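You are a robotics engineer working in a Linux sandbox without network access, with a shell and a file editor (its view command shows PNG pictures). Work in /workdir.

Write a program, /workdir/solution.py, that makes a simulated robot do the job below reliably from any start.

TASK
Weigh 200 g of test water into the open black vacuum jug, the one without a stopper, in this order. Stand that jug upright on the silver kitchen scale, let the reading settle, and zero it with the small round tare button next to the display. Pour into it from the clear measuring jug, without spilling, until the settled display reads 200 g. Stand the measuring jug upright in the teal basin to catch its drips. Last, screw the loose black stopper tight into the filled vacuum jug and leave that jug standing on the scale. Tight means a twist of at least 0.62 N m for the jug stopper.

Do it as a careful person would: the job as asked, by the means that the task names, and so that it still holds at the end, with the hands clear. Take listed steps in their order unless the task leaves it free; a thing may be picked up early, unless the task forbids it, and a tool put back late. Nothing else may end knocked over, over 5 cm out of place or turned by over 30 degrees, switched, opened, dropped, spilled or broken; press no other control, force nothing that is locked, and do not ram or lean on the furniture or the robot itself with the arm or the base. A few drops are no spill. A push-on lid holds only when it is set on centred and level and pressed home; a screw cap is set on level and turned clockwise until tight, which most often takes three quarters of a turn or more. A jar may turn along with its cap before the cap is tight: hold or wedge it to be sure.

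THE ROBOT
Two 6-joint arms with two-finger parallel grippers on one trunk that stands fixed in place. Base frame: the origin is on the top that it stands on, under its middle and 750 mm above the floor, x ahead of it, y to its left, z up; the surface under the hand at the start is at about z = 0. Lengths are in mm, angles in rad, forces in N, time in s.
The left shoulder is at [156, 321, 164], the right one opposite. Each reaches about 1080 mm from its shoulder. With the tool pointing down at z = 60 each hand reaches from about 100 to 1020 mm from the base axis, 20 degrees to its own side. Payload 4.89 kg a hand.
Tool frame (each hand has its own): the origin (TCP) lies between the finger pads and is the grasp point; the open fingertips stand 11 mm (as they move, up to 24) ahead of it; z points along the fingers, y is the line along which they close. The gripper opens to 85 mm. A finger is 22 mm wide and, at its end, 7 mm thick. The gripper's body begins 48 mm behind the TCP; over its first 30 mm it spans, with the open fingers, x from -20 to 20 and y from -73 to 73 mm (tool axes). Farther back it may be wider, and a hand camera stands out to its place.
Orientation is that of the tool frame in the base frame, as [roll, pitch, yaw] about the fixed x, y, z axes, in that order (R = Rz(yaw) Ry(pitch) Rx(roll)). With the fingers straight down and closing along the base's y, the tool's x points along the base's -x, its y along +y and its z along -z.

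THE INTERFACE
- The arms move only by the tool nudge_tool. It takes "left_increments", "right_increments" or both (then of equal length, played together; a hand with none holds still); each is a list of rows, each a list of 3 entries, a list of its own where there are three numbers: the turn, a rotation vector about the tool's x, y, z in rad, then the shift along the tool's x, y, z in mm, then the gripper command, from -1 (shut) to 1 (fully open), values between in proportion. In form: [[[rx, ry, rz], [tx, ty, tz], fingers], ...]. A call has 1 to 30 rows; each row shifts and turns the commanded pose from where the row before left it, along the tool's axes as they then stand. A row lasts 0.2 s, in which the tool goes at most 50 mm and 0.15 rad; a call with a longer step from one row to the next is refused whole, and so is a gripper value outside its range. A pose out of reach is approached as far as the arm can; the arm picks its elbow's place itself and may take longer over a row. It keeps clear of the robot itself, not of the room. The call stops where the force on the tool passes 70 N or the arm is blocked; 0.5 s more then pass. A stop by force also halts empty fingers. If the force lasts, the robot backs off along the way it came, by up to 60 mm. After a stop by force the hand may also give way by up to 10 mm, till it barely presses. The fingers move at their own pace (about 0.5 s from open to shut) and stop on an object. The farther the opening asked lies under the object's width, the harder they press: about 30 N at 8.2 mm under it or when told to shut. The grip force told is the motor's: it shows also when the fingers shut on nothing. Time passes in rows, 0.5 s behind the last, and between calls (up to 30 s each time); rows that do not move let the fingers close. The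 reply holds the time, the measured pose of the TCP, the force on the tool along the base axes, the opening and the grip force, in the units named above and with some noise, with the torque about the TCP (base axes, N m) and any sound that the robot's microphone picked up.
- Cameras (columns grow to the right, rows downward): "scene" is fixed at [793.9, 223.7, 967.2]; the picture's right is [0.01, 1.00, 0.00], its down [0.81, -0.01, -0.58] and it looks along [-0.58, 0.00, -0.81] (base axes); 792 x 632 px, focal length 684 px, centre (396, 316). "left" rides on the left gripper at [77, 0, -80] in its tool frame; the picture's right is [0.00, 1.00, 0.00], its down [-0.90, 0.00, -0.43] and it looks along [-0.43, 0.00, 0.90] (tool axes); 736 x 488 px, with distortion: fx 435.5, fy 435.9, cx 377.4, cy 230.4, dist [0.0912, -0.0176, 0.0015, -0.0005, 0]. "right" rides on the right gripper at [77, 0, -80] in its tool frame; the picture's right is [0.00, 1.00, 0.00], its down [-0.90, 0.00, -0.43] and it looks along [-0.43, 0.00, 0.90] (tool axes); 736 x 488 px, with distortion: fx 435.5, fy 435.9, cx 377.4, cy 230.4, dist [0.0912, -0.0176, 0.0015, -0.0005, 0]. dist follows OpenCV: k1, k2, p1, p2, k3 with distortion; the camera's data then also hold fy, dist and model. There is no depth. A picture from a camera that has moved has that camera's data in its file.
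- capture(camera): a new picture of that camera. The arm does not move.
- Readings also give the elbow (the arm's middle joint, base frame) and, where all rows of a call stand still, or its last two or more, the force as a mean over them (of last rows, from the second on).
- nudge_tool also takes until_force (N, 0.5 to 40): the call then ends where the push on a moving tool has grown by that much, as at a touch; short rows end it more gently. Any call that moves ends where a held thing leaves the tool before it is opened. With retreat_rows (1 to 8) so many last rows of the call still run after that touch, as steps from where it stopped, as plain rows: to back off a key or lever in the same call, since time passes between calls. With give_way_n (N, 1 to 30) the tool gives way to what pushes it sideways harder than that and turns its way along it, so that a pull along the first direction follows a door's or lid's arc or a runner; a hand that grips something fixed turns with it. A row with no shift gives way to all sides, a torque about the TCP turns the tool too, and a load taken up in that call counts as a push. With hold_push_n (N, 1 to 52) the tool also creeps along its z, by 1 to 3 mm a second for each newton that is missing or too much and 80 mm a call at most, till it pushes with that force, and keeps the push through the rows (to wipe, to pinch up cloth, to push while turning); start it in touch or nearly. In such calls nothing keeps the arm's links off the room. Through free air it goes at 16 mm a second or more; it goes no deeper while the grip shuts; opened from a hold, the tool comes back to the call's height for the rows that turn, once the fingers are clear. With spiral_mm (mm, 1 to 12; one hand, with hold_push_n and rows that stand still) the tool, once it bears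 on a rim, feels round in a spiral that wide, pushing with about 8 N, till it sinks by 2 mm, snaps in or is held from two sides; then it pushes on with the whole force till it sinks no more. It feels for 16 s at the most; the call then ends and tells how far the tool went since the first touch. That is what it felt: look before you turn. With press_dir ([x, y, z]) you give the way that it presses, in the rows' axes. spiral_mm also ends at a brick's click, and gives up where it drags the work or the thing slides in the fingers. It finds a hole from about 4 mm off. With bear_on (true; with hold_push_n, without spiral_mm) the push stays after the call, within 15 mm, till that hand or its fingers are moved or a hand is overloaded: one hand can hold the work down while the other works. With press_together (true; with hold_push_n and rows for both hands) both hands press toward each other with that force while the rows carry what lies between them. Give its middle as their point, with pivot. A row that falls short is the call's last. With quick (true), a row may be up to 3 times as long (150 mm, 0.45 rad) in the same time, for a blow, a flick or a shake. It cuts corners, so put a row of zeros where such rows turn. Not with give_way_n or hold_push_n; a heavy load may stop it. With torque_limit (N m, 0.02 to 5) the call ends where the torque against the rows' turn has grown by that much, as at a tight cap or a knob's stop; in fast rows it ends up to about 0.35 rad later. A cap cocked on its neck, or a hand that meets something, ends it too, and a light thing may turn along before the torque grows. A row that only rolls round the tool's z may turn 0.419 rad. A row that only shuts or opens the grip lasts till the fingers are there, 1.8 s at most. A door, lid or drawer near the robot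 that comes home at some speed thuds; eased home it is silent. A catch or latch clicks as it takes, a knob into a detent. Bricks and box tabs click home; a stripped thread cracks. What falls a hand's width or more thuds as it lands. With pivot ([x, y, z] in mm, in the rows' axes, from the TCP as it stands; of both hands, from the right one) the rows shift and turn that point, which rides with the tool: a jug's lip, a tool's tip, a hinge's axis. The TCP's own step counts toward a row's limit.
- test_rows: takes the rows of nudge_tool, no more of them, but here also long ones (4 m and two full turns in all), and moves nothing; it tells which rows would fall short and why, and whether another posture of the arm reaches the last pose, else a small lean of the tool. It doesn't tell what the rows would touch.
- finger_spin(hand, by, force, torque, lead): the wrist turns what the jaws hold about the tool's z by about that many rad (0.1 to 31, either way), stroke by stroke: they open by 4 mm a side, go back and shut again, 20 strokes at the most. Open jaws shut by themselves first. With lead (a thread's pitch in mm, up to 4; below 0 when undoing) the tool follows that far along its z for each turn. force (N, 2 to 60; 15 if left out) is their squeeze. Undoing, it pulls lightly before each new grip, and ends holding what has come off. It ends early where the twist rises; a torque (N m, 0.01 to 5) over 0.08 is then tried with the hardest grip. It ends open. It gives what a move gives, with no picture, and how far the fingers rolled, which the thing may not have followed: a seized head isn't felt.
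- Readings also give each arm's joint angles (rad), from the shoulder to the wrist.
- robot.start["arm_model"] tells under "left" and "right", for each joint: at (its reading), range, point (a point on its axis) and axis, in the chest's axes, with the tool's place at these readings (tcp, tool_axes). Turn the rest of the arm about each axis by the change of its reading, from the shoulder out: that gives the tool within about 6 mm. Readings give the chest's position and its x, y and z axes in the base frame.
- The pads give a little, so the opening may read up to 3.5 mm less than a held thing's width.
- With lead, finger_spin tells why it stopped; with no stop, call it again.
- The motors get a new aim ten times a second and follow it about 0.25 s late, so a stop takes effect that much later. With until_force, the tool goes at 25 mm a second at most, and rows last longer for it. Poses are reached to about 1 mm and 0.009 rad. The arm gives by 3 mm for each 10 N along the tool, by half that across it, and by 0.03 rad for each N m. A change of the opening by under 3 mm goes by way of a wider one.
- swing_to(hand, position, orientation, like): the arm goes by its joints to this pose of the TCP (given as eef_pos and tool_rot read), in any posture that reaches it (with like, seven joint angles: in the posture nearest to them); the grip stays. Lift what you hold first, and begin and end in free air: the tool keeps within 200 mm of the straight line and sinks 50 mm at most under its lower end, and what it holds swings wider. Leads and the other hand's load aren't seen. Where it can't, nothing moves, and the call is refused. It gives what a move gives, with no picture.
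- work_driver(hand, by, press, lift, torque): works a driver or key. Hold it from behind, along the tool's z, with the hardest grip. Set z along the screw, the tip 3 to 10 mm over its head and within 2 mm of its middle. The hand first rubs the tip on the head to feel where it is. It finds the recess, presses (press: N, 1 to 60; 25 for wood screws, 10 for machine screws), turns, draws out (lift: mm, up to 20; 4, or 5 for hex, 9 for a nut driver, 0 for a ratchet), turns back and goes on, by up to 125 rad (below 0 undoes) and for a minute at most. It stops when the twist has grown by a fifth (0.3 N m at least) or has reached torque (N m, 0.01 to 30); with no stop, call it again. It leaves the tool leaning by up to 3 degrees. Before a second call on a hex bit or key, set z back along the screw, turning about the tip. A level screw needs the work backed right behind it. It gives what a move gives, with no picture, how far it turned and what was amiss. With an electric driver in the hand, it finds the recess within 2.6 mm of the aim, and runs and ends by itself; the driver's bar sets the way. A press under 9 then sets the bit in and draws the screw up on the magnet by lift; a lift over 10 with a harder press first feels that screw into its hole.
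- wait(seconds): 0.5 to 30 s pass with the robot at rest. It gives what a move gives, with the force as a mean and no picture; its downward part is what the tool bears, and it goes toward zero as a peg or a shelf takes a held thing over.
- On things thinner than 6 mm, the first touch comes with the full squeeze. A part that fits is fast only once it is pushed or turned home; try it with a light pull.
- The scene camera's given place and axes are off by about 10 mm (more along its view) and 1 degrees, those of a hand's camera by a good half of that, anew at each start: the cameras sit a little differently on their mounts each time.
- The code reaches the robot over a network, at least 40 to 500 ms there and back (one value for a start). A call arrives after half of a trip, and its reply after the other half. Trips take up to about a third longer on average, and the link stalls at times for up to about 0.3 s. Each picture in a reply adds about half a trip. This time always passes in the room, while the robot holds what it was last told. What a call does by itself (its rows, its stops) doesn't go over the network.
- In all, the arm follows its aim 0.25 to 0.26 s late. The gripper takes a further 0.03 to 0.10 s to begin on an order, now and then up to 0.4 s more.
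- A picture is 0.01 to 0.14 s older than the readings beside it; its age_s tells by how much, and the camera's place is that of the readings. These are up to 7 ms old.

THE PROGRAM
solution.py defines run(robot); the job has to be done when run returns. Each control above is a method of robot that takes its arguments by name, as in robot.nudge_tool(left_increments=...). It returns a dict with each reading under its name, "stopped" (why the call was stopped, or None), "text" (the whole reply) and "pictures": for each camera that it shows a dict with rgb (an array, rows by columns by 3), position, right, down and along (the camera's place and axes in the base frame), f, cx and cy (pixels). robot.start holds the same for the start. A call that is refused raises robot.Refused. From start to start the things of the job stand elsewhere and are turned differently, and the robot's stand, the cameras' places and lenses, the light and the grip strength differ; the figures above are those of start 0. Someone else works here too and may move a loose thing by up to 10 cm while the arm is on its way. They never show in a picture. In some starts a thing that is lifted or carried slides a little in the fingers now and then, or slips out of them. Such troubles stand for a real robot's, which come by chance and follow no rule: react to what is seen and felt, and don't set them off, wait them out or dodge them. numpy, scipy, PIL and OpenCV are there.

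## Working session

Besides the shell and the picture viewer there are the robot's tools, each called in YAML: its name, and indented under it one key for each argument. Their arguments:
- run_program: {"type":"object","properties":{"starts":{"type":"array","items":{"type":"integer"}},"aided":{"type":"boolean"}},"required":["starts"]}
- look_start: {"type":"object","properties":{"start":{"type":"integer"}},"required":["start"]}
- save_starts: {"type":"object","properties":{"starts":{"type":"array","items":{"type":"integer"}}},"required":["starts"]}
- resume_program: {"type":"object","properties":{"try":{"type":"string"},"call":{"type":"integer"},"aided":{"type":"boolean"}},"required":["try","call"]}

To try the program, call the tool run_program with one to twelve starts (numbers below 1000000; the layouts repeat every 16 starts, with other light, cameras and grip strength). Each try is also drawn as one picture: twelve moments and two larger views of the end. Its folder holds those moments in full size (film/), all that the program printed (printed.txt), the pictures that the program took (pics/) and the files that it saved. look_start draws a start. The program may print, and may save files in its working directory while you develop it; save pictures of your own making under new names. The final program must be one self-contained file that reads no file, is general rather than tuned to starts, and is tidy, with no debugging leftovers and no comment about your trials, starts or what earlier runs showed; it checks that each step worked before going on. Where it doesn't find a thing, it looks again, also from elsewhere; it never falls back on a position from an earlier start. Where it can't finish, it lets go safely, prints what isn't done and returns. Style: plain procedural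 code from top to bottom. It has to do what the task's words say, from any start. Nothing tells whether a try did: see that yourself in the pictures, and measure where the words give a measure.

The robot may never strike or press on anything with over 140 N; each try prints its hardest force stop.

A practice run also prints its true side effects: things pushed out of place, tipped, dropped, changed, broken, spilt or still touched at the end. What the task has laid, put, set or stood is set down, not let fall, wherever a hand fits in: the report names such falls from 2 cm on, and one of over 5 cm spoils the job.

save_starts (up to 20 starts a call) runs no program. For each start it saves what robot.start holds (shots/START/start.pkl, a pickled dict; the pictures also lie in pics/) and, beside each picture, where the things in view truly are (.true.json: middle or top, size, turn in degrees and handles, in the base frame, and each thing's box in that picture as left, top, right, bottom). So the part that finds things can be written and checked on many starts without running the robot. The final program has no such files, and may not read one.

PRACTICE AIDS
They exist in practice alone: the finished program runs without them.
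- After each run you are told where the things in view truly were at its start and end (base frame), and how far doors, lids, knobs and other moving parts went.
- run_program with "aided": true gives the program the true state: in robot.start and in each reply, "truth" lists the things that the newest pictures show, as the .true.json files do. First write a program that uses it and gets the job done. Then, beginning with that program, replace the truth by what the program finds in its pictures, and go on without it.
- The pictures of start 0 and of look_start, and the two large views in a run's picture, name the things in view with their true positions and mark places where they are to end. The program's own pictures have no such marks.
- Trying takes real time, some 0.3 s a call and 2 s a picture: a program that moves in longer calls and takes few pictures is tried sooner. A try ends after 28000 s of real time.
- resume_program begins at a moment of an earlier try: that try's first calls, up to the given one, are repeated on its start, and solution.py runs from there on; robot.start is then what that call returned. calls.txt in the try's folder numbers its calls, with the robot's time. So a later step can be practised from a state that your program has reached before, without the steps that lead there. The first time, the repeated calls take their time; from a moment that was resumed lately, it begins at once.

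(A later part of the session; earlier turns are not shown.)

```bash
cd /workdir && cat src/b_vision.py
```

```text
# ---------------------------------------------------------------- cameras

def look(hand, settle=0.7):
    """A new picture of a hand's camera, taken once the arm has come to rest."""
    if settle:
        wait(settle)
    picture = bot.robot.capture(camera=hand)["pictures"][hand]
    lens = np.array([[picture["f"], 0, picture["cx"]], [0, picture.get("fy", picture["f"]), picture["cy"]], [0, 0, 1]])
    return SimpleNamespace(hand=hand, rgb=np.ascontiguousarray(picture["rgb"]), given=given_pose(picture), lens=lens,
                           distortion=np.array(picture.get("dist", np.zeros(5)), float), width=width(hand),
                           load=bot.load[hand], edges=None, blinds=blinds({side: joint_angles(side) for side in REST}))


def blinds(postures):
    """What may hide the scale, as balls: the arms in these postures, the mast's bracket and the vacuum jug."""
    corners = block(np.add(BRACKET[0], 8), np.add(BRACKET[1], -8))
    balls = [arm_balls(hand, angles)[:-3] for hand, angles in postures.items()]
    balls.append(np.c_[corners, np.full(len(corners), 12)])
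    if "jug" in bot.places:
        pose = compose(bot.aim["left"], bot.load["left"].pose) if bot.load["left"] else frame(bot.places["jug"])
        spine = [(0, 0, 50, 68), (0, 0, 80, 67), (0, 0, 110, 62), (0, 0, 145, 55), (0, 0, 180, 44)]
        balls.append(np.array([(*carried(pose, ball[:3]), ball[3]) for ball in spine]))
    return np.vstack(balls)


def sight_gaps(eye, points, balls):
    """By how much the line of sight to each point misses the nearest ball."""
    rays, middles = points - eye, balls[:, :3] - eye
    lengths = np.linalg.norm(rays, axis=1)
    along = middles @ rays.T / lengths
    nearest = np.clip(along, 0, lengths)
    return (np.sqrt((middles ** 2).sum(axis=1)[:, None] - nearest * (2 * along - nearest)) - balls[:, 3:]).min(axis=0)


def tool_pose(shot):
    return compose(shot.given, inverse(bot.mount[shot.hand]))


def camera(shot):
    return compose(shot.given, bot.correction[shot.hand])


def project(shot, points):
    """Columns and rows at which points show in a picture, and whether they lie within it."""
    x, y, z = np.moveaxis(seen_from(camera(shot), points), -1, 0)
    x, y = x / np.maximum(z, 1), y / np.maximum(z, 1)
    square = np.minimum(x * x + y * y, 2)
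    k1, k2, p1, p2, k3 = shot.distortion
    stretch = 1 + square * (k1 + square * (k2 + square * k3))
    column = (x * stretch + 2 * p1 * x * y + p2 * (square + 2 * x * x)) * shot.lens[0, 0] + shot.lens[0, 2]
    row = (y * stretch + 2 * p2 * x * y + p1 * (square + 2 * y * y)) * shot.lens[1, 1] + shot.lens[1, 2]
    rows, columns = shot.rgb.shape[:2]
    return column, row, (z > 1) & (column > 2) & (row > 2) & (column < columns - 3) & (row < rows - 3)


def sample(shot, image, points):
    """What an image, the size of the picture, holds at a grid of points; zero outside."""
    column, row, inside = project(shot, points)
    return cv2.remap(image, np.where(inside, column, -9).astype(np.float32), row.astype(np.float32), cv2.INTER_LINEAR)


def correlation(image, pattern):
    return cv2.matchTemplate(image, pattern, cv2.TM_CCOEFF_NORMED)


def bench_grid(step):
    x, y = np.meshgrid(np.arange(*BENCH[0], step), np.arange(*BENCH[1], step), indexing="ij")
    return np.stack([x, y, np.zeros(x.shape)], axis=-1)


def bare_bench(shot):
    """Where a picture shows the green of the bench."""
    red, green, blue = cv2.split(cv2.GaussianBlur(shot.rgb.astype(np.float32), (0, 0), 1.5))
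    return ((green > 1.1 * red) & (green > 1.06 * blue) & (green > 25)).astype(np.float32)


def bench_matches(shots, reach, step=1.25, half=18):
    """Pairs of places at which two pictures put the same patch of the bench's grain."""
    grid, plans = bench_grid(step), []
    for shot in shots:
        grey = np.log(cv2.cvtColor(shot.rgb, cv2.COLOR_RGB2GRAY).astype(np.float32) + 10)
        bare = cv2.erode(bare_bench(shot), np.ones((7, 7)))
        around = cv2.GaussianBlur(grey * bare, (0, 0), 5) / (cv2.GaussianBlur(bare, (0, 0), 5) + 1e-3)
        grain = np.clip(cv2.GaussianBlur(grey, (0, 0), 0.8) - around, -0.1, 0.1) * bare
        plans.append((sample(shot, grain, grid), cv2.blur(sample(shot, bare, grid), (2 * half + 1,) * 2) > 0.85))
    wide, matches = half + int(reach / step), []
    for a, b in combinations(range(len(shots)), 2):
        both = (plans[a][1] & plans[b][1])[wide:-wide:12, wide:-wide:12]
        for i, j in np.argwhere(both) * 12 + wide:
            scores = correlation(plans[b][0][i - wide:i + wide + 1, j - wide:j + wide + 1],
                                 plans[a][0][i - half:i + half + 1, j - half:j + half + 1])
            _, best, _, (column, row) = cv2.minMaxLoc(scores)
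            if best > 0.6 and 0 < min(row, column) and max(row, column) < len(scores) - 1:
                lines = scores[row - 1:row + 2, column], scores[row, column - 1:column + 2]
                fine = [(line[0] - line[2]) / (2 * (line[0] - 2 * line[1] + line[2]) - 1e-9) for line in lines]
                shift = np.r_[np.add((row, column), fine) - wide + half, 0] * step
                matches.append((a, b, grid[i, j], grid[i, j] + shift))
    return matches


def calibrate(hand, shots):
    """Find how the camera really sits on the hand: all its pictures must agree about the bench."""
    def on_bench(change, given, rays):
        position = given[0] + given[1] @ change[:3]
        rays = np.einsum("nij,nj->ni", given[1] @ turn(change[3:] / 500), rays)
        return position[:, :2] - rays[:, :2] * position[:, 2:] / rays[:, 2:]

    def misfit(change, ends, scatter):
        return np.r_[(on_bench(change, *ends[0]) - on_bench(change, *ends[1])).ravel(), change * scatter / 10]

    change = np.zeros(6)
    for reach, scatter in ((26, 1.0), (5, 0.3)):
        matches = bench_matches(shots, reach)
        if len(matches) < 30:
            raise Setback(f"the {hand} camera shows too little to be calibrated")
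        ends = []
        for k in (0, 1):
            given = [np.array([shots[match[k]].given[part] for match in matches]) for part in (0, 1)]
            ends.append((given, np.array([seen_from(camera(shots[match[k]]), match[k + 2]) for match in matches])))
        change = least_squares(misfit, change, args=(ends, scatter), loss="cauchy", f_scale=scatter).x
        bot.correction[hand] = change[:3], turn(change[3:] / 500)


def looking(hand, eye, targets):
    """The tool's pose at which its camera is at the eye and has the targets in the middle of its view."""
    along = unit(sum(unit(target - eye) for target in targets))
    right = unit(np.cross(UP, along))
    return compose((eye, np.stack([right, np.cross(along, right), along], axis=1)), inverse(bot.mount[hand]))


def viewpoint(hand, target, distance, towards, pitch, also=()):
    """The tool's pose at which its camera sees the target along a heading, pitched down."""
    eye = target - distance * (heading(towards) * cos(pitch) - UP * sin(pitch))
    return looking(hand, eye, [target, *also])


# ---------------------------------------------------------------- finding things

def edge_field(rgb):
    """For each pixel, how clear an edge it lies on and which way that runs, as a complex number of twice its angle."""
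    image = cv2.GaussianBlur(np.log(rgb.astype(np.float32) + 20), (0, 0), 0.9)
    down, across = np.gradient(image, axis=(0, 1))
    field = blurred(((down - 1j * across) ** 2).sum(axis=2), 1.0)
    strength = np.sqrt(np.abs(field))
    strongest = cv2.blur(cv2.dilate(strength, np.ones((7, 7))), (5, 5))
    return field / (strength + 1e-6) / (strongest + 0.012)


def blurred(field, sigma):
    pair = np.ascontiguousarray(field, np.complex64).view(np.float32).reshape(*field.shape, 2)
    return cv2.GaussianBlur(pair, (0, 0), sigma).view(np.complex64)[..., 0]


def hidden_by_hand(shot):
    """Where the fingers, and a black thing between them, hide the view."""
    half, tip = shot.width / 2, fingertip(shot.width)
    boxes = [((-12, half - 1, -30), (12, half + 10, tip + 1)), ((-14, half + 1, -55), (15, half + 22, tip - 30)),
             ((-20, 0, -70), (20, 75, -42))]
    solids = [block(*box) * (1, side, 1) for box in boxes for side in (-1, 1)]
    if shot.load and shot.load.name != "measure":
        body = np.vstack([ring(radius + 2, height, 12) for radius, height in OUTLINE[shot.load.name]])
        solids.append(carried(shot.load.pose, body))
    mask = np.zeros(shot.rgb.shape[:2], np.uint8)
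    for solid in solids:
        column, row, _ = project(shot, carried(tool_pose(shot), solid))
        cv2.fillConvexPoly(mask, cv2.convexHull(np.c_[column, row].astype(np.int32)), 1)
    return mask > 0


def edges_along(shot, points, tangents, blur):
    """The edges at points of a picture, turned so that those along the tangents are real and positive.

    The blur is in mm at the points. Points out of view give NaN.
    """
    if shot.edges is None:
        shot.edges, shot.hidden = {0: edge_field(shot.rgb)}, hidden_by_hand(shot)
        shot.edges[0][shot.hidden] = 0
    level = int(round(blur * shot.lens[0, 0] / np.abs(camera(shot)[0][2] - points[..., 2]).mean()))
    if level not in shot.edges:
        shot.edges[level] = blurred(shot.edges[0], level)
    column, row, inside = project(shot, points)
    ahead = project(shot, points + tangents)
    way = ahead[0] - column + 1j * (ahead[1] - row)
    pair = cv2.remap(shot.edges[level][..., None].view(np.float32), np.atleast_2d(column).astype(np.float32),
                     np.atleast_2d(row).astype(np.float32), cv2.INTER_LINEAR)
    along = pair.view(np.complex64).reshape(way.shape) * np.conj(way / (np.abs(way) + 1e-9)) ** 2
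    inside &= ~shot.hidden[np.where(inside, row, 0).astype(int), np.where(inside, column, 0).astype(int)]
    return np.where(inside, along, np.nan)


def with_tangents(line):
    tangents = np.gradient(line, axis=0)
    return np.c_[line, tangents / np.linalg.norm(tangents, axis=1, keepdims=True)]


def rounded_box(middle, half_x, half_y, radius, step):
    corners = [np.add(middle, (x * (half_x - radius), y * (half_y - radius), 0)) + radius * heading(k * pi / 2 + a)
               for k, (x, y) in enumerate([(1, 1), (-1, 1), (-1, -1), (1, -1)]) for a in np.linspace(0, pi / 2, 5)]
    return along_line(corners + corners[:1], step)


@cache
def fixed_lines(name):
    """The edges that a thing shows from every side, as points with tangents."""
    lines = [ring(radius, height, min(radius / 4, 5)) for radius, height in RINGS[name]]
    if name == "scale":
        lines += [rounded_box(PLATE, *PLATE_HALVES, 17, 7), rounded_box(DISPLAY, *DISPLAY_HALVES, 0.5, 4)]
    if name == "jug":
        spout = along_line([(-35, 16, 198), (-46, 13.5, 199), (-60, 6, 200), (-60.5, 0, 200)], 2.5)
        lines += [spout * (1, side, 1) for side in (-1, 1)]
    if name == "measure":
        rim = lines[0]
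        rim[:, :2] *= 1 + 0.185 * np.exp(-(np.arctan2(rim[:, 1:2], -rim[:, :1]) / 0.33) ** 2)
    return np.vstack([with_tangents(line) for line in lines])


def outline(name, eye):
    """The edges that a thing shows to an eye, both in its own frame, as points with tangents."""
    lines = [fixed_lines(name)]
    if name in HANDLE:
        radius, height, spread, rise = with_tangents(along_line(OUTLINE[name], 6)).T
        bearing = (radius + spread / np.maximum(rise, 0.2) * (eye[2] - height)) / max(np.hypot(*eye[:2]), 1)
        for side in (-1, 1):
            angle = np.arctan2(eye[1], eye[0]) + side * np.arccos(np.clip(bearing, -1, 1))
            x, y = cos(angle), sin(angle)
            wall = np.stack([radius * x, radius * y, height, spread * x, spread * y, rise], axis=1)
            lines.append(wall[(np.abs(bearing) < 1) & (height < 180)])
        bar = with_tangents(np.insert(along_line(HANDLE[name], 3.5), 1, 0, axis=1))
        across = np.cross(bar[:, 3:], eye - bar[:, :3]) * HANDLE_HALVES[name]
        across *= HANDLE_HALVES[name] / np.linalg.norm(across, axis=1, keepdims=True)
        lines += [np.c_[bar[:, :3] + side * across, bar[:, 3:]] for side in (-1, 1)]
    lines = np.vstack(lines)
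    if name == "jug":
        radius, height = along_line(OUTLINE[name], 12).T
        share = (height - lines[:, 2:3]) / (eye[2] - lines[:, 2:3])
        rays = lines[:, None, :2] + share[..., None] * (eye[:2] - lines[:, None, :2])
        lines = lines[~((np.linalg.norm(rays, axis=2) < radius - 1) & (share > 0) & (lines[:, 2:3] < 197)).any(axis=1)]
    return lines


def edge_marks(shot, lines, pose, blur, blinded=False):
    """How many points of the lines have an edge of the picture along them, and how many are in view.

    A point counts the less, the more its line is foreshortened.
    """
    eye, points, tangents = camera(shot)[0], carried(pose, lines[:, :3]), lines[:, 3:] @ pose[1].T
    along = edges_along(shot, points, tangents, blur)
    seen = np.isfinite(along) & (sight_gaps(eye, points, shot.blinds) > 0 if blinded else True)
    along, rays = along[seen], points[seen] - eye
    weights = np.sqrt(np.abs(1 - (rays * tangents[seen]).sum(axis=1) ** 2 / (rays ** 2).sum(axis=1)))
    return np.array([weights @ (np.maximum(along.real, 0) ** 4 / (np.abs(along) + 1e-6) ** 3), weights.sum()])


def likeness(name, shots, pose, blur=0.0):
    """How well the pictures show the edges of a thing in this pose: in sum over what chance gives, and from 0 to 1."""
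    outlines = [outline(name, seen_from(pose, camera(shot)[0])) for shot in shots]
    hits, count = sum(edge_marks(shot, lines, pose, blur, name == "scale") for shot, lines in zip(shots, outlines))
    return hits - count * (0.06 if blur else 0.12), hits / max(count, 0.4 * len(outlines[-1]))


def polish(score, pose, freedoms, blurs=(2.0, 0.0)):
    """The best scoring pose near the given one. The freedoms are its own shifts (0 to 2) and turns (3 to 5)."""
    def changed(amounts):
        change = np.zeros(6)
        change[freedoms] = amounts
        return compose(pose, (change[:3], turn(change[3:] / 80)))

    amounts = np.zeros(len(freedoms))
    for blur in blurs:
        simplex = amounts + np.vstack([np.zeros(len(freedoms)), np.eye(len(freedoms)) * (blur + 0.8)])
        options = {"initial_simplex": simplex, "xatol": 0.1 + blur / 5, "fatol": np.inf, "maxfev": 40 * len(freedoms)}
        amounts = minimize(lambda a: -score(changed(a), blur)[0], amounts, method="Nelder-Mead", options=options).x
    return changed(amounts)


def ring_peaks(name, shots, grid, count):
    """The places of a grid at which the pictures best show a thing's rings."""
    step, votes = grid[1, 0, 0] - grid[0, 0, 0], 0
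    for radius, height in RINGS[name][:2]:
        views = np.array([edges_along(shot, grid + height * UP, heading(0), 0.6 * step) for shot in shots])
        plan = np.conj(np.nansum(views, axis=0)) / (np.isfinite(views).sum(axis=0) + 0.5)
        half = int(radius / step) + 2
        x, y = np.mgrid[-half:half + 1, -half:half + 1] * step
        band = np.maximum(0, 1 - np.abs(np.hypot(x, y) - radius) / step)
        votes = votes + fftconvolve(plan, -band / band.sum() * np.exp(-2j * np.arctan2(y, x)), mode="same").real
    peaks = np.argwhere(votes == cv2.dilate(votes, np.ones((7, 7))))
    return [grid[i, j] for i, j in sorted(peaks, key=lambda peak: -votes[tuple(peak)])[:count]]


def best_place(name, shots, last=None, reach=None):
    """Where the pictures best show a thing, within reach of its last place or anywhere on the bench, and how well."""
    def rough(pose):
        return likeness(name, shots, pose, 3.0)[0]

    if reach is None:
        spots = ring_peaks(name, shots, bench_grid(2.0), 24 if name == "scale" else 6)
    else:
        span = np.arange(-reach - RINGS[name][0][0], reach + RINGS[name][0][0], 2.0)
        grid = last[:3] + np.stack(np.meshgrid(span, span, [0.0], indexing="ij"), axis=-1)[:, :, 0]
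        spots = [spot for spot in ring_peaks(name, shots, grid, 8) if np.linalg.norm(spot - last[:3]) < reach][:4]
    if name not in (*HANDLE, "scale"):
        angles, freedoms = [0.0 if last is None else last[3]], [0, 1]
    elif reach is not None and reach <= NEARBY:
        angles, freedoms = last[3] + radians([-12, -6, 0, 6, 12]), [0, 1, 5]
    else:
        angles, freedoms = np.linspace(-pi, pi, 60, endpoint=False), [0, 1, 5]
    guesses = [max((frame(np.r_[spot, angle]) for angle in angles), key=rough) for spot in spots]
    guesses = sorted(guesses, key=rough, reverse=True)[:3] + ([] if reach is None else [frame(last)])
    fits = [polish(partial(likeness, name, shots), guess, freedoms) for guess in guesses]
    best = max(fits, key=lambda pose: likeness(name, shots, pose)[0])
    return place_of(best), likeness(name, shots, best)[1]


def best_stance(shots, place):
    """The pose, upright or not, that best fits the vacuum jug with its mouth about over the place, and how well."""
    mouth = JUG_TOP * UP, np.eye(3)

    def score(pose, blur=0.0):
        return likeness("jug", shots, compose(pose, inverse(mouth)), blur)

    position, rotation = compose(frame(place), mouth)
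    guesses = [(position + rise * UP, turn(lean * heading(towards)) @ rotation)
               for rise in (0, 12) for lean in radians([8, 14]) for towards in radians(range(0, 360, 30))]
    guesses = sorted(guesses, key=lambda pose: -score(pose, 3.0)[0])[:2]
    best = max((polish(score, guess, list(range(6)), (3.0, 1.5, 0.0)) for guess in guesses), key=score)
    return compose(best, inverse(mouth)), score(best)[1]


def jug_footing(shots, place, quality):
    """Tell whether the vacuum jug stands on the bench, on the pan or aslant on the scale's edge, and place it so."""
    near = np.all(np.abs(seen_from(frame(bot.places["scale"]), place[:3]) - PLATE)[:2] < np.add(PLATE_HALVES, 100))
    if near or place[2]:
        other, better = best_place("jug", shots, np.r_[place[:2], 0 if place[2] else PAN[2], place[3]], 2 * NEARBY)
        if better > quality + 0.02 or not near:
            place, quality = other, better
    stance, better = best_stance(shots, place) if near else (frame(place), quality)
    bot.aslant = stance if better > quality + 0.05 and tilt_of(stance) > 4 else None
    return place, better if bot.aslant else quality


def locate(name, shots, reach=None):
    """Take a thing's place from pictures. Tells whether they show it."""
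    place, quality = best_place(name, shots, bot.places.get(name), reach)
    if name == "jug" and len(shots) > 1 and "scale" in bot.places:
        place, quality = jug_footing(shots, place, quality)
    seen = quality >= GOOD_FIT[name] * (0.85 if reach == NEARBY else 1)
    if seen:
        bot.places[name] = place
    return seen


def overview(hand, skew=0):
    """Pictures of a hand's half of the bench."""
    shots = []
    for target, towards, pitch in OVERVIEWS[hand]:
        if try_travel(hand, viewpoint(hand, (*target, 0), 560, radians(towards + skew), radians(pitch))):
            shots.append(look(hand))
    return shots


def find(hand, name, sides=(0, 50, -50, 90, 130)):
    """Fix a thing's place from two sides. If it is not about where it was, search the bench for it."""
    height, distance = SIGHT[name]
    for search in (False, True):
        if search and not locate(name, overview(hand, 25)):
            break
        shots = []
        for side in sides:
            target = on_thing(bot.places[name], PAN if name == "scale" else height * UP)
            if try_travel(hand, viewpoint(hand, target, distance, radians(side), radians(66))):
                shots.append(look(hand))
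                if len(shots) > 1 and locate(name, shots[-2:], FAR):
                    return bot.places[name]
        if len(shots) == 1 and locate(name, shots, FAR):
            return bot.places[name]
    raise Setback(f"the {WORDS[name]} is not to be seen")


def confirm(hand, name, tolerance=6.0):
    """Check from where the hand is that a thing still stands at its place, unless that is hidden, and refine it."""
    before, shot, lines = bot.places[name], look(hand), fixed_lines(name)
    if name == "scale" and edge_marks(shot, lines, frame(before), 0, True)[1] < 0.3 * len(lines):
        return before
    if not locate(name, [shot], NEARBY):
        raise Setback(f"the {WORDS[name]} is no longer where it was")
    change = bot.places[name] - before
    if np.linalg.norm(change[:2]) > tolerance or abs(wrap(change[3])) > radians(1.5 * tolerance):
        raise Setback(f"the {WORDS[name]} has been moved")
    return bot.places[name]


@cache
def tick_pattern():
    """A patch of the measuring jug's wall, and where the red ticks lie on it."""
    height, angle = np.mgrid[60:130:0.5, -120:-91:0.5]
    radius = np.interp(height, *np.transpose(OUTLINE["measure"])[::-1])
    ink = sum((np.abs(height - z) < 0.8) & (first < angle) & (angle < last) for z, first, last in TICKS)
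    wall = np.stack([radius * cos(radians(angle)), radius * sin(radians(angle)), height], axis=-1)
    return wall, ink[5:-5].astype(np.float32)


def load_likeness(name, shot, pose, blur=0.0):
    """The likeness of a thing in the fingers. Water distorts the measuring jug's foot, so its rim and ticks tell."""
    if name != "measure":
        return likeness(name, [shot], pose, blur)
    rim = np.vstack([with_tangents(ring(radius, MEASURE_LIP[2], 2)) for radius in MEASURE_RIM])
    wall, ink = tick_pattern()
    red, green, _ = cv2.split(np.log(sample(shot, shot.rgb, carried(pose, wall)) + np.float32(20)))
    redness = red - green
    ridges = np.clip(redness[5:-5] - np.maximum(redness[:-10], redness[10:]), 0, 0.12)
    ticks = correlation(*(cv2.GaussianBlur(image, (0, 0), 0.7 + blur) for image in (ridges, ink)))
    score = ticks[0, 0] + edge_marks(shot, rim, pose, blur / 2)[0] / (0.5 * len(rim))
    return score, score / 2


def check_load(hand, settle=0.7, ignore=0.0):
    """See how a load lies in the fingers, in which it may have slid. Tells the change in mm, if over those to ignore.

    The right camera judges the left hand's load too, but from afar only its height and tilt.
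    """
    load, shot = bot.load[hand], look("right", settle)
    shot.load = None
    if hand == "right":
        tool, freedoms, shifts = tool_pose(shot), [0, 1, 2, 4], (0, -4, 4, -8, 8)
    else:
        tool, freedoms, shifts = measured(hand), [2, 4], (0,)

    def score(slide, blur=0.0):
        return load_likeness(load.name, shot, compose(compose(tool, slide), load.pose), blur)

    slides = [(np.array([x, 0.0, z]), turn([0, angle, 0])) for x in shifts for z in (0, -4, 4, 8, 12)
              for angle in (0, -0.05, 0.05, -0.1, 0.1, -0.16, 0.16)]
    slides = slides[:1] + sorted(slides, key=lambda slide: -score(slide, 3.0)[0])[:3]
    best = max((polish(score, slide, freedoms) for slide in slides), key=score)
    if score(best)[1] < GOOD_HOLD[load.name]:
        raise Setback(f"the {WORDS[load.name]} does not lie in the fingers as it should")
    points = carried(load.pose, surface(load.name, 20))
    change = np.linalg.norm(carried(best, points) - points, axis=1).max()
    if change <= ignore:
        return 0.0
    load.pose = compose(best, load.pose)
    return change


# ---------------------------------------------------------------- the display

@cache
def glyphs():
    ink = np.array([[" .+#".index(mark) for mark in row] for row in TYPE], np.float32)
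    return np.hsplit(cv2.GaussianBlur(cv2.resize(ink, None, fx=3, fy=3), (0, 0), 1.0), 11)


def read_display(shot):
    """The grams that the display shows in a picture, or None if they cannot be read."""
    grey = -cv2.cvtColor(shot.rgb, cv2.COLOR_RGB2GRAY).astype(np.float32)
    for count, pitch in ((3, 11.0), (2, 11.85), (1, 11.85)):
        middles = [k - (count + 0.6) / 2 for k in range(count)] + [(count + 0.5) / 2]
        marks = []
        for middle in middles:
            down, right = np.mgrid[-30:31, -22.5:23] * pitch / 30
            points = DISPLAY + np.stack([2 - down, -right - middle * pitch, 0 * down], axis=-1)
            cell = sample(shot, grey, on_thing(bot.places["scale"], points))
            marks.append([cv2.dilate(correlation(cell, glyph), np.ones((3, 3))) for glyph in glyphs()])
        marks = np.array(marks).reshape(count + 1, 11, -1)
        marks = marks[:, :, (marks[:-1, :10].max(axis=1).sum(axis=0) + marks[-1, 10]).argmax()]
        ranked = np.sort(marks[:-1, :10], axis=1)
        if min(ranked[:, -1].min(), marks[-1, 10]) > 0.65 and (ranked[:, -1] - ranked[:, -2]).min() > 0.025:
            return int("".join(map(str, marks[:-1, :10].argmax(axis=1))))
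    return None


def grams_shown():
    """Read the display with the left camera, which has to face it."""
    for _ in range(3):
        shot = look("left", 0)
        grams = read_display(shot)
        if grams is None and locate("scale", [shot], FAR):
            grams = read_display(shot)
        if grams is not None:
            return grams
        wait(0.5)
    raise Setback("the display cannot be read")


def settled_grams():
    """The reading once it has stood still for two seconds."""
    readings = [grams_shown()]
    while len(readings) < 3 or len(set(readings[-3:])) > 1:
        if len(readings) > 12:
            return int(np.median(readings[-5:]))
        wait(0.8)
        readings.append(grams_shown())
    return readings[-1]


def face_display(other=None):
    """Bring the left camera to where it sees the display past the jug, and the jug's mouth as well."""
    scale, room, mouth = bot.places["scale"], obstacles(), on_thing(bot.places["jug"], JUG_TOP * UP)
    display = on_thing(scale, rounded_box(DISPLAY, *DISPLAY_HALVES, 0.5, 12))

    def rate(pose):
        angles = usual_posture("left", pose)
        if angles is None:
            return -1000.0
        sight = sight_gaps(compose(pose, bot.mount["left"])[0], display, blinds({"left": angles})).min()
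        return min(room_at("left", [pose], room, other=other), 10 + 2 * sight)

    views = radians([(-60, 65), (-75, 60), (-45, 68), (-85, 55), (-30, 72), (-60, 75), (0, 75), (-90, 75)])
    options = [viewpoint("left", on_thing(scale, DISPLAY), distance, scale[3] + towards, pitch, [mouth])
               for distance in (370, 410, 450) for towards, pitch in views]
    travel("left", roomiest(options, rate))
    if not locate("scale", [look("left")], FAR):
        raise Setback("the scale is not in sight")
```

run_program:
  starts: [112,114,115,119,123,125]

```text
start 112: the program ran to its end; ended at 1169 s after 725 calls; force stops 0; side effects: measure tipped; spilled 197 ml or g; something was spilt; picture: runs/026_start112/film.png
truly, at the start (base frame, mm): vacuum jug middle [346.0, 396.0, 100.0], turned -179.0 degrees; kitchen scale pan top [258.0, 177.0, 18.0], turned -90.0 degrees; kitchen scale tare button middle [173.0, 125.0, 19.0], slid to -0.0 (shut 0.0, open 2.0); measuring jug middle [420.0, -88.0, 73.0], turned -90.0 degrees; basin top [460.0, 157.0, 4.0], turned -90.0 degrees; tester head middle [537.0, 580.0, 394.0], slid to 0.0 (shut 0.0, open 107.0); limit switch plunger middle [600.0, 526.0, 265.0], slid to -0.0 (shut 0.0, open 8.0); yellow test button middle [414.0, 770.0, 95.0], slid to -0.0 (shut 0.0, open 4.0); leak tester plug middle [623.0, 780.0, 100.0], turned -90.0 degrees
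truly, at the end (base frame, mm): vacuum jug middle [276.0, 180.0, 118.0], turned -179.0 degrees; kitchen scale tare button middle [173.0, 125.0, 19.0], slid to -0.0 (shut 0.0, open 2.0); measuring jug middle [360.0, -89.0, 65.0], turned -169.0 degrees; basin top [460.0, 157.0, 4.0], turned -90.0 degrees; tester head middle [537.0, 580.0, 394.0], slid to 0.0 (shut 0.0, open 107.0); limit switch plunger middle [600.0, 526.0, 265.0], slid to -0.0 (shut 0.0, open 8.0); red main switch middle [579.0, -402.0, 81.0], turned to 90.0 degrees (shut 0.0, open 90.0)
truly, parts that move: kitchen scale tare button slides from 0 (shut) to 2 (open) mm: -0 at the start, -0 to 1.6 on the way, -0 at the end; tester head slides from 0 (shut) to 107 (open) mm: 0 at the start, 0 to 0 on the way, 0 at the end; limit switch plunger slides from 0 (shut) to 8 (open) mm: -0 at the start, -0 to -0 on the way, -0 at the end; yellow test button slides from 0 (shut) to 4 (open) mm: -0 at the start, -0 to -0 on the way, -0 at the end; red main switch turns from 0 (shut) to 90 (open) degrees: 90 at the start, 90 to 90 on the way, 90 at the end; pressure screw turns from 0 (shut) to 180 (open) degrees: -0 at the start, -0 to -0 on the way, 0 at the end
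The display reads 201 g.
Trying to stand the measuring jug in the basin: the measuring jug does not lie in the fingers as it should.
Trying to stand the measuring jug in the basin: the measuring jug is not to be seen.
Trying to stand the measuring jug in the basin: the measuring jug is not to be seen.
Trying to stand the measuring jug in the basin: the measuring jug is not to be seen.
Trying to stand the measuring jug in the basin: the measuring jug is not to be seen.
Not done: stand the measuring jug in the basin; set the stopper into the vacuum jug; screw the stopper tight.

start 114: the program ran to its end; ended at 945 s after 581 calls; force stops 0; side effects: none; picture: runs/026_start114/film.png
truly, at the start (base frame, mm): vacuum jug middle [262.0, 274.0, 100.0], turned 105.0 degrees; kitchen scale pan top [258.0, 20.0, 18.0], turned -90.0 degrees; kitchen scale tare button middle [173.0, -32.0, 19.0], slid to -0.0 (shut 0.0, open 2.0); measuring jug middle [420.0, -245.0, 73.0], turned -90.0 degrees; basin top [460.0, 0.0, 4.0], turned -90.0 degrees; tester head middle [537.0, 480.0, 394.0], slid to 0.0 (shut 0.0, open 107.0); limit switch plunger middle [600.0, 425.0, 265.0], slid to -0.0 (shut 0.0, open 8.0); rubber stamp middle [600.0, -320.0, 39.0], turned -90.0 degrees; red main switch middle [579.0, -502.0, 81.0], turned to 90.0 degrees (shut 0.0, open 90.0); ink pad middle [600.0, -210.0, 8.0], turned -90.0 degrees; jug base middle [240.0, -280.0, 90.0], turned 78.0 degrees; pressure screw middle [240.0, -280.0, 81.0], turned to -0.0 degrees (shut 0.0, open 180.0)
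truly, at the end (base frame, mm): vacuum jug middle [280.0, 27.0, 118.0], turned -180.0 degrees; kitchen scale tare button middle [173.0, -32.0, 19.0], slid to -0.0 (shut 0.0, open 2.0); measuring jug middle [465.0, -7.0, 77.0], turned -87.0 degrees; basin top [460.0, 0.0, 4.0], turned -90.0 degrees; jug stopper middle [262.0, 27.0, 219.0], turned -23.0 degrees; kitchen scale middle [240.0, 20.0, 9.0], turned -90.0 degrees
truly, parts that move: kitchen scale tare button slides from 0 (shut) to 2 (open) mm: -0 at the start, -0 to 1.5 on the way, -0 at the end; tester head slides from 0 (shut) to 107 (open) mm: 0 at the start, 0 to 0 on the way, 0 at the end; limit switch plunger slides from 0 (shut) to 8 (open) mm: -0 at the start, -0 to -0 on the way, -0 at the end; red main switch turns from 0 (shut) to 90 (open) degrees: 90 at the start, 90 to 90 on the way, 90 at the end; pressure screw turns from 0 (shut) to 180 (open) degrees: -0 at the start, -0 to -0 on the way, -0 at the end; belt speed dial turns from 0 (shut) to 90 (open) degrees: 0 at the start, 0 to 0 on the way, 0 at the end
Trying to stand the vacuum jug on the scale: the left arm was stopped on its way (stopped in row 11 (left hand): the held thing left the tool; the commanded pose is now the measured one).
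The job is done.

start 115: the program ran to its end; ended at 742 s after 515 calls; force stops 0; side effects: none; picture: runs/026_start115/film.png
truly, at the start (base frame, mm): vacuum jug middle [235.0, 332.0, 100.0], turned -75.0 degrees; kitchen scale pan top [192.0, 50.0, 18.0], turned -90.0 degrees; kitchen scale tare button middle [107.0, -2.0, 19.0], slid to -0.0 (shut 0.0, open 2.0); measuring jug middle [354.0, -215.0, 73.0], turned -90.0 degrees; basin top [401.0, 48.0, 4.0], turned 86.0 degrees; tester head middle [537.0, 580.0, 394.0], slid to 0.0 (shut 0.0, open 107.0); plastic basin middle [401.0, 48.0, 28.0], turned 86.0 degrees
truly, at the end (base frame, mm): vacuum jug middle [213.0, 55.0, 118.0], turned 178.0 degrees; kitchen scale tare button middle [107.0, -2.0, 19.0], slid to -0.0 (shut 0.0, open 2.0); measuring jug middle [404.0, 44.0, 77.0], turned -90.0 degrees; basin top [401.0, 48.0, 4.0], turned 86.0 degrees; jug stopper middle [195.0, 56.0, 219.0], turned -25.0 degrees; kitchen scale middle [174.0, 50.0, 9.0], turned -90.0 degrees; red main switch middle [579.0, -402.0, 81.0], turned to 90.0 degrees (shut 0.0, open 90.0)
truly, parts that move: kitchen scale tare button slides from 0 (shut) to 2 (open) mm: -0 at the start, -0 to 1.5 on the way, -0 at the end; tester head slides from 0 (shut) to 107 (open) mm: 0 at the start, 0 to 0 on the way, 0 at the end; red main switch turns from 0 (shut) to 90 (open) degrees: 90 at the start, 90 to 90 on the way, 90 at the end; pressure screw turns from 0 (shut) to 180 (open) degrees: 0 at the start, 0 to 0 on the way, 0 at the end; green start button slides from 0 (shut) to 4 (open) mm: -0 at the start, -0 to -0 on the way, -0 at the end; red stop button slides from 0 (shut) to 4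 (open) mm: -0 at the start, -0 to -0 on the way, -0 at the end
The job is done.

start 119: the program ran to its end; ended at 898 s after 514 calls; force stops 0; side effects: none; picture: runs/026_start119/film.png
truly, at the start (base frame, mm): vacuum jug middle [481.0, 290.0, 100.0], turned -174.0 degrees; kitchen scale pan top [258.0, 27.0, 18.0], turned -90.0 degrees; kitchen scale tare button middle [173.0, -25.0, 19.0], slid to -0.0 (shut 0.0, open 2.0); measuring jug middle [420.0, -238.0, 73.0], turned -90.0 degrees; basin top [460.0, 7.0, 4.0], turned -90.0 degrees; tester head middle [537.0, 480.0, 394.0], slid to 0.0 (shut 0.0, open 107.0); limit switch plunger middle [600.0, 425.0, 265.0], slid to -0.0 (shut 0.0, open 8.0); plastic basin middle [460.0, 7.0, 28.0], turned -90.0 degrees; jug base middle [240.0, -273.0, 90.0], turned 78.0 degrees; pressure screw middle [240.0, -273.0, 81.0], turned to -0.0 degrees (shut 0.0, open 180.0); ink pad middle [600.0, -203.0, 8.0], turned -90.0 degrees; jug base middle [240.0, -273.0, 66.0], turned -88.0 degrees; batch card middle [600.0, -43.0, 0.0], turned -87.0 degrees; jug stopper middle [250.0, -133.0, 16.0], turned -90.0 degrees
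truly, at the end (base frame, mm): vacuum jug middle [284.0, 36.0, 118.0], turned 179.0 degrees; kitchen scale tare button middle [173.0, -25.0, 19.0], slid to -0.0 (shut 0.0, open 2.0); measuring jug middle [460.0, 4.0, 77.0], turned -90.0 degrees; basin top [460.0, 7.0, 4.0], turned -90.0 degrees; jug stopper middle [265.0, 36.0, 218.0], turned -37.0 degrees; kitchen scale middle [240.0, 27.0, 9.0], turned -90.0 degrees
truly, parts that move: kitchen scale tare button slides from 0 (shut) to 2 (open) mm: -0 at the start, -0 to 1.6 on the way, -0 at the end; tester head slides from 0 (shut) to 107 (open) mm: 0 at the start, 0 to 0 on the way, 0 at the end; limit switch plunger slides from 0 (shut) to 8 (open) mm: -0 at the start, -0 to -0 on the way, -0 at the end; pressure screw turns from 0 (shut) to 180 (open) degrees: -0 at the start, -0 to -0 on the way, -0 at the end; red main switch turns from 0 (shut) to 90 (open) degrees: 90 at the start, 90 to 90 on the way, 90 at the end; green start button slides from 0 (shut) to 4 (open) mm: -0 at the start, -0 to -0 on the way, -0 at the end; red stop button slides from 0 (shut) to 4 (open) mm: -0 at the start, -0 to -0 on the way, -0 at the end
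The job is done.

start 123: the program ran to its end; ended at 754 s after 539 calls; force stops 0; side effects: none; picture: runs/026_start123/film.png
truly, at the start (base frame, mm): vacuum jug middle [235.0, 305.0, 100.0], turned 111.0 degrees; kitchen scale pan top [194.0, 50.0, 18.0], turned -90.0 degrees; kitchen scale tare button middle [109.0, -2.0, 19.0], slid to -0.0 (shut 0.0, open 2.0); measuring jug middle [357.0, -235.0, 73.0], turned -87.0 degrees; basin top [411.0, 9.0, 4.0], turned -87.0 degrees; tester head middle [537.0, 580.0, 394.0], slid to 0.0 (shut 0.0, open 107.0); limit switch plunger middle [600.0, 525.0, 265.0], slid to -0.0 (shut 0.0, open 8.0)
truly, at the end (base frame, mm): vacuum jug middle [213.0, 56.0, 118.0], turned 178.0 degrees; kitchen scale tare button middle [108.0, -2.0, 19.0], slid to -0.0 (shut 0.0, open 2.0); measuring jug middle [413.0, 3.0, 77.0], turned -90.0 degrees; basin top [411.0, 9.0, 4.0], turned -87.0 degrees; jug stopper middle [195.0, 57.0, 219.0], turned -31.0 degrees; kitchen scale middle [176.0, 50.0, 9.0], turned -90.0 degrees; red main switch middle [579.0, -402.0, 81.0], turned to 90.0 degrees (shut 0.0, open 90.0)
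truly, parts that move: kitchen scale tare button slides from 0 (shut) to 2 (open) mm: -0 at the start, -0 to 1.2 on the way, -0 at the end; tester head slides from 0 (shut) to 107 (open) mm: 0 at the start, 0 to 0 on the way, 0 at the end; limit switch plunger slides from 0 (shut) to 8 (open) mm: -0 at the start, -0 to -0 on the way, -0 at the end; red main switch turns from 0 (shut) to 90 (open) degrees: 90 at the start, 90 to 90 on the way, 90 at the end; pressure screw turns from 0 (shut) to 180 (open) degrees: 0 at the start, 0 to 0 on the way, 0 at the end; green start button slides from 0 (shut) to 4 (open) mm: -0 at the start, -0 to -0 on the way, -0 at the end; red stop button slides from 0 (shut) to 4 (open) mm: -0 at the start, -0 to -0 on the way, -0 at the end
The job is done.

start 125: the program ran to its end; ended at 1016 s after 664 calls; force stops 0; side effects: none; picture: runs/026_start125/film.png
truly, at the start (base frame, mm): vacuum jug middle [233.0, 218.0, 100.0], turned 6.0 degrees; kitchen scale pan top [209.0, 0.0, 18.0], turned -90.0 degrees; kitchen scale tare button middle [124.0, -52.0, 19.0], slid to -0.0 (shut 0.0, open 2.0); measuring jug middle [371.0, -265.0, 73.0], turned -90.0 degrees; basin top [411.0, -20.0, 4.0], turned -90.0 degrees; red main switch middle [579.0, -452.0, 81.0], turned to 90.0 degrees (shut 0.0, open 90.0); tester head middle [537.0, 530.0, 394.0], slid to 0.0 (shut 0.0, open 107.0); rubber stamp middle [551.0, -340.0, 39.0], turned -90.0 degrees; green start button middle [579.0, -508.0, 75.0], slid to -0.0 (shut 0.0, open 4.0); ink pad middle [551.0, -230.0, 8.0], turned -90.0 degrees
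truly, at the end (base frame, mm): vacuum jug middle [231.0, 3.0, 118.0], turned 180.0 degrees; kitchen scale tare button middle [124.0, -52.0, 19.0], slid to -0.0 (shut 0.0, open 2.0); measuring jug middle [412.0, -25.0, 77.0], turned -90.0 degrees; basin top [411.0, -20.0, 4.0], turned -90.0 degrees; jug stopper middle [212.0, 3.0, 219.0], turned -19.0 degrees; kitchen scale middle [191.0, 0.0, 9.0], turned -90.0 degrees
truly, parts that move: kitchen scale tare button slides from 0 (shut) to 2 (open) mm: -0 at the start, -0 to 1.7 on the way, -0 at the end; red main switch turns from 0 (shut) to 90 (open) degrees: 90 at the start, 90 to 90 on the way, 90 at the end; tester head slides from 0 (shut) to 107 (open) mm: 0 at the start, 0 to 0 on the way, 0 at the end; green start button slides from 0 (shut) to 4 (open) mm: -0 at the start, -0 to -0 on the way, -0 at the end; pressure screw turns from 0 (shut) to 180 (open) degrees: -0 at the start, -0 to -0 on the way, -0 at the end; red stop button slides from 0 (shut) to 4 (open) mm: -0 at the start, -0 to -0 on the way, -0 at the end
Trying to stand the measuring jug in the basin: the measuring jug did not come to stand where it should.
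The job is done.
```

View /workdir/runs/026_start112/film.png

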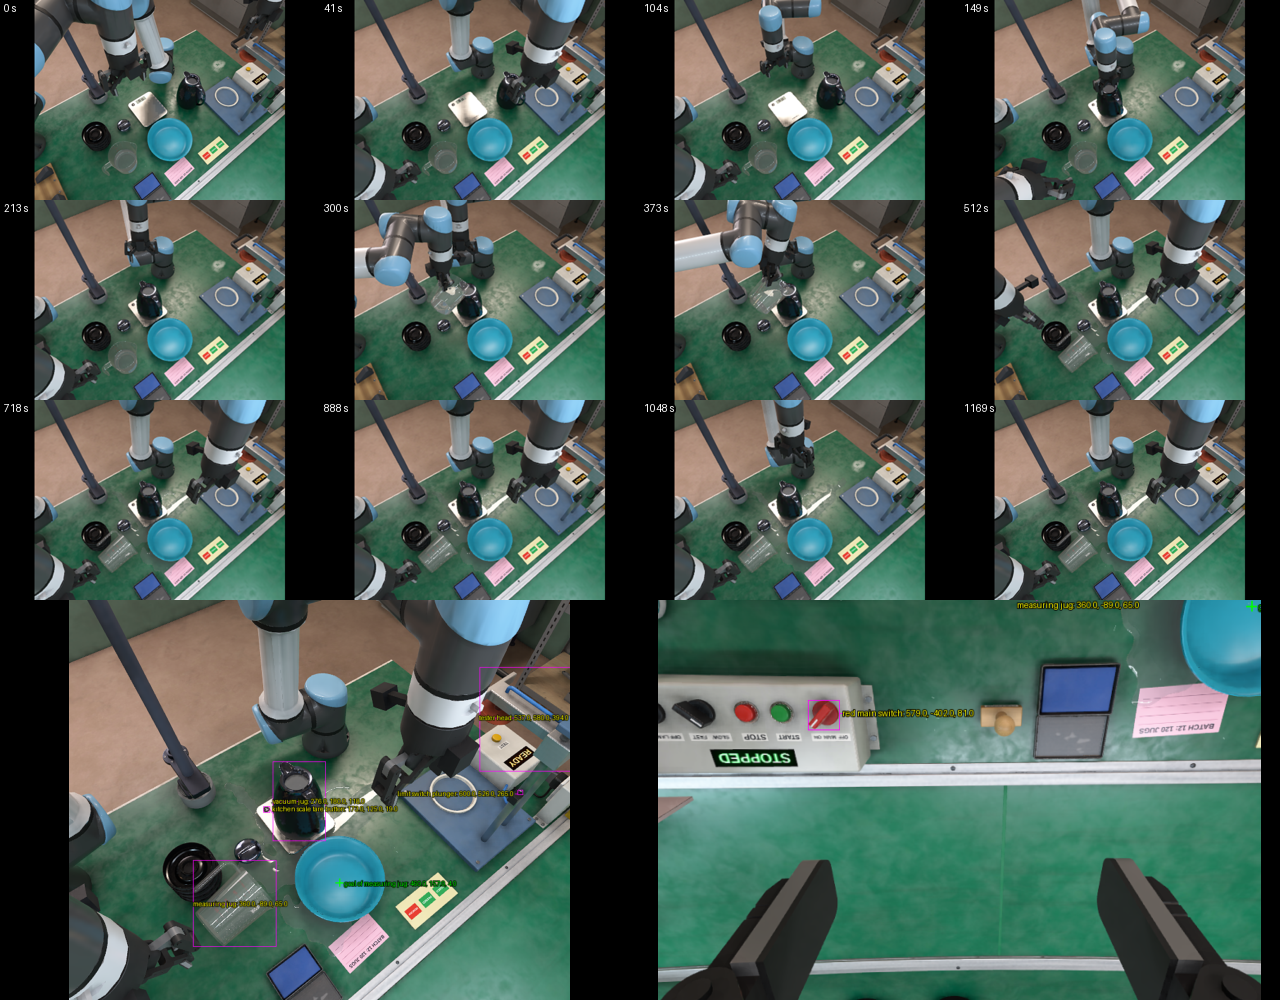

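```bash
cd /workdir && ls runs/026_start112 runs/026_start112/film && ls runs/026_start112/pics | grep png | tail -60 | tr '\n' ' ' && cut -c1-200 runs/026_start112/calls.txt | sed -n '1,3p;430,520p'
```

```text
runs/026_start112:
calls.txt
film
film.png
pics
printed.txt
solution.py

runs/026_start112/film:
00_0s.png
01_41s.png
02_104s.png
03_149s.png
04_213s.png
05_300s.png
06_373s.png
07_512s.png
08_718s.png
09_888s.png
10_1048s.png
11_1169s.png
475_right.png 479_right.png 485_right.png 497_right.png 501_right.png 505_right.png 511_right.png 517_left.png 521_left.png 525_left.png 530_left.png 537_right.png 541_right.png 546_right.png 550_right.png 554_right.png 559_right.png 563_right.png 568_right.png 572_right.png 576_right.png 581_right.png 593_right.png 597_right.png 602_right.png 607_right.png 613_left.png 617_left.png 621_left.png 626_left.png 633_right.png 637_right.png 641_right.png 645_right.png 650_right.png 655_right.png 659_right.png 663_right.png 667_right.png 671_right.png 676_right.png 689_right.png 693_right.png 697_right.png 702_right.png 708_left.png 712_left.png 716_left.png 722_left.png 728_right.png 732_right.png 736_right.png 740_right.png 745_right.png 750_right.png 754_right.png 758_right.png 762_right.png 766_right.png 771_right.png 1 6.2 s nudge_tool
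2 7.6 s swing_to
3 9.5 s swing_to
430 631.0 s nudge_tool
431 632.3 s wait
432 632.4 s capture
433 632.6 s test_rows
434 637.3 s nudge_tool
435 638.6 s wait
436 638.7 s capture
437 638.9 s test_rows
438 645.6 s nudge_tool
439 648.0 s nudge_tool
440 649.3 s wait
441 649.4 s capture
442 652.1 s wait
443 653.2 s nudge_tool
444 653.3 s test_rows
445 654.1 s nudge_tool
446 655.2 s wait
447 656.3 s nudge_tool
448 656.4 s test_rows
449 659.9 s nudge_tool
450 660.0 s test_rows
451 662.2 s nudge_tool
452 663.5 s wait
453 663.6 s capture
454 663.8 s test_rows
455 665.9 s nudge_tool
456 667.2 s wait
457 667.3 s capture
458 667.5 s test_rows
459 672.2 s nudge_tool
460 673.5 s wait
461 673.6 s capture
462 673.8 s test_rows
463 680.5 s nudge_tool
464 682.9 s nudge_tool
465 684.2 s wait
466 684.3 s capture
467 684.6 s test_rows
468 689.2 s nudge_tool
469 689.3 s test_rows
470 691.6 s nudge_tool
471 692.9 s wait
472 693.0 s capture
473 693.2 s test_rows
474 695.1 s nudge_tool
475 696.4 s wait
476 696.5 s capture
477 696.7 s test_rows
478 701.4 s nudge_tool
479 702.7 s wait
480 702.8 s capture
481 703.1 s test_rows
482 709.7 s nudge_tool
483 712.1 s nudge_tool
484 713.4 s wait
485 713.6 s capture
486 713.8 s test_rows
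487 718.4 s nudge_tool
488 742.3 s test_rows
489 746.6 s nudge_tool
490 747.9 s wait
491 748.0 s capture
492 748.2 s test_rows
493 751.0 s nudge_tool
494 752.4 s wait
495 752.5 s capture
496 752.9 s test_rows
497 756.6 s nudge_tool
498 757.9 s wait
499 758.0 s capture
500 758.2 s test_rows
501 761.1 s nudge_tool
502 762.4 s wait
503 762.5 s capture
504 763.8 s test_rows
505 769.6 s nudge_tool
506 770.9 s wait
507 771.0 s capture
508 772.0 s test_rows
509 778.6 s nudge_tool
510 781.1 s nudge_tool
511 782.4 s wait
512 782.5 s capture
513 783.2 s test_rows
514 786.4 s nudge_tool
515 787.8 s wait
516 787.9 s capture
517 789.5 s test_rows
518 795.5 s nudge_tool
519 796.8 s wait
520 797.0 s capture
```

```bash
cd /workdir && awk '$2>425 && $2<520' runs/026_start112/calls.txt | tr '\n' ';'; echo; ls runs/026_start112/pics | grep right.png | tr '\n' ' '; echo; ls runs/026_start112/pics | grep left.png | tr '\n' ' '; cat runs/026_start112/pics/$(ls runs/026_start112/pics | grep right.json | sed -n 30p)
```

```text
313 426.2 s wait;314 426.3 s capture;315 426.5 s capture;316 432.3 s nudge_tool;317 432.4 s capture;318 434.0 s wait;319 434.1 s capture;320 435.6 s wait;321 435.7 s capture;322 438.3 s nudge_tool;323 442.3 s nudge_tool;324 442.4 s capture;325 443.9 s wait;326 444.1 s capture;327 445.6 s wait;328 445.7 s capture;329 446.0 s test_rows;330 446.2 s test_rows;331 451.8 s nudge_tool;332 453.1 s wait;333 453.2 s capture;334 453.6 s capture;335 456.0 s wait;336 457.1 s nudge_tool;337 457.2 s test_rows;338 461.4 s nudge_tool;339 462.6 s wait;340 462.8 s test_rows;341 463.0 s test_rows;342 469.6 s nudge_tool;343 470.9 s nudge_tool;344 472.2 s wait;345 472.3 s capture;346 475.3 s wait;347 476.1 s nudge_tool;348 477.2 s wait;349 478.1 s nudge_tool;350 479.2 s wait;351 480.0 s nudge_tool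;352 481.1 s nudge_tool;353 483.1 s nudge_tool;354 484.8 s nudge_tool;355 486.0 s nudge_tool;356 486.1 s test_rows;357 491.0 s nudge_tool;358 491.1 s test_rows;359 493.4 s nudge_tool;360 494.7 s wait;361 494.8 s capture;362 495.0 s test_rows;363 497.1 s nudge_tool;364 498.4 s wait;365 498.5 s capture;366 498.7 s test_rows;367 503.3 s nudge_tool;368 504.7 s wait;369 504.8 s capture;370 505.0 s test_rows;371 511.7 s nudge_tool;372 514.1 s nudge_tool;373 515.4 s wait;374 515.5 s capture;375 515.8 s test_rows;
000_right.png 010_right.png 015_right.png 020_right.png 026_right.png 094_right.png 096_right.png 160_right.png 164_right.png 178_right.png 191_right.png 199_right.png 205_right.png 228_right.png 233_right.png 240_right.png 245_right.png 250_right.png 257_right.png 262_right.png 271_right.png 291_right.png 305_right.png 310_right.png 315_right.png 329_right.png 336_right.png 344_right.png 351_right.png 370_right.png 371_right.png 383_right.png 400_right.png 404_right.png 408_right.png 414_right.png 441_right.png 445_right.png 449_right.png 453_right.png 457_right.png 463_right.png 467_right.png 471_right.png 475_right.png 479_right.png 485_right.png 497_right.png 501_right.png 505_right.png 511_right.png 537_right.png 541_right.png 546_right.png 550_right.png 554_right.png 559_right.png 563_right.png 568_right.png 572_right.png 576_right.png 581_right.png 593_right.png 597_right.png 602_right.png 607_right.png 633_right.png 637_right.png 641_right.png 645_right.png 650_right.png 655_right.png 659_right.png 663_right.png 667_right.png 671_right.png 676_right.png 689_right.png 693_right.png 697_right.png 702_right.png 728_right.png 732_right.png 736_right.png 740_right.png 745_right.png 750_right.png 754_right.png 758_right.png 762_right.png 766_right.png 771_right.png 
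000_left.png 034_left.png 038_left.png 043_left.png 049_left.png 059_left.png 063_left.png 068_left.png 073_left.png 080_left.png 105_left.png 112_left.png 113_left.png 115_left.png 117_left.png 126_left.png 147_left.png 148_left.png 150_left.png 152_left.png 169_left.png 170_left.png 172_left.png 174_left.png 207_left.png 209_left.png 223_left.png 225_left.png 227_left.png 230_left.png 232_left.png 237_left.png 239_left.png 242_left.png 244_left.png 247_left.png 249_left.png 254_left.png 256_left.png 259_left.png 261_left.png 264_left.png 266_left.png 268_left.png 270_left.png 274_left.png 276_left.png 278_left.png 280_left.png 282_left.png 284_left.png 286_left.png 288_left.png 290_left.png 293_left.png 295_left.png 297_left.png 299_left.png 302_left.png 304_left.png 307_left.png 309_left.png 312_left.png 314_left.png 317_left.png 319_left.png 322_left.png 324_left.png 326_left.png 328_left.png 331_left.png 333_left.png 335_left.png 338_left.png 341_left.png 343_left.png 346_left.png 348_left.png 350_left.png 353_left.png 355_left.png 358_left.png 361_left.png 363_left.png 365_left.png 420_left.png 424_left.png 428_left.png 434_left.png 517_left.png 521_left.png 525_left.png 530_left.png 613_left.png 617_left.png 621_left.png 626_left.png 708_left.png 712_left.png 716_left.png 722_left.png {"position": [461.2, 100.1, 315.8], "right": [1.0, 0.0002, -0.0001], "down": [0.0001, -0.9842, -0.1775], "along": [-0.0001, 0.1775, -0.9842], "f": 435.5, "cx": 377.4, "cy": 230.4, "fy": 435.9, "dist": [0.0912, -0.0176, 0.0015, -0.0005, 0], "model": "radial", "age_s": 0.025}
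```

```bash
cd /workdir && python - <<'E'
from PIL import Image, ImageDraw
names=['191','205','351','370','371','383']
W,H=736,488
im=Image.new('RGB',(W*2,H*3))
for i,n in enumerate(names):
    a=Image.open(f'runs/026_start112/pics/{n}_right.png').convert('RGB')
    ImageDraw.Draw(a).text((5,5),n,fill=(255,255,0))
    im.paste(a,((i%2)*W,(i//2)*H))
im.save('/tmp/m112.png')
E
```

```text
(no output)
```

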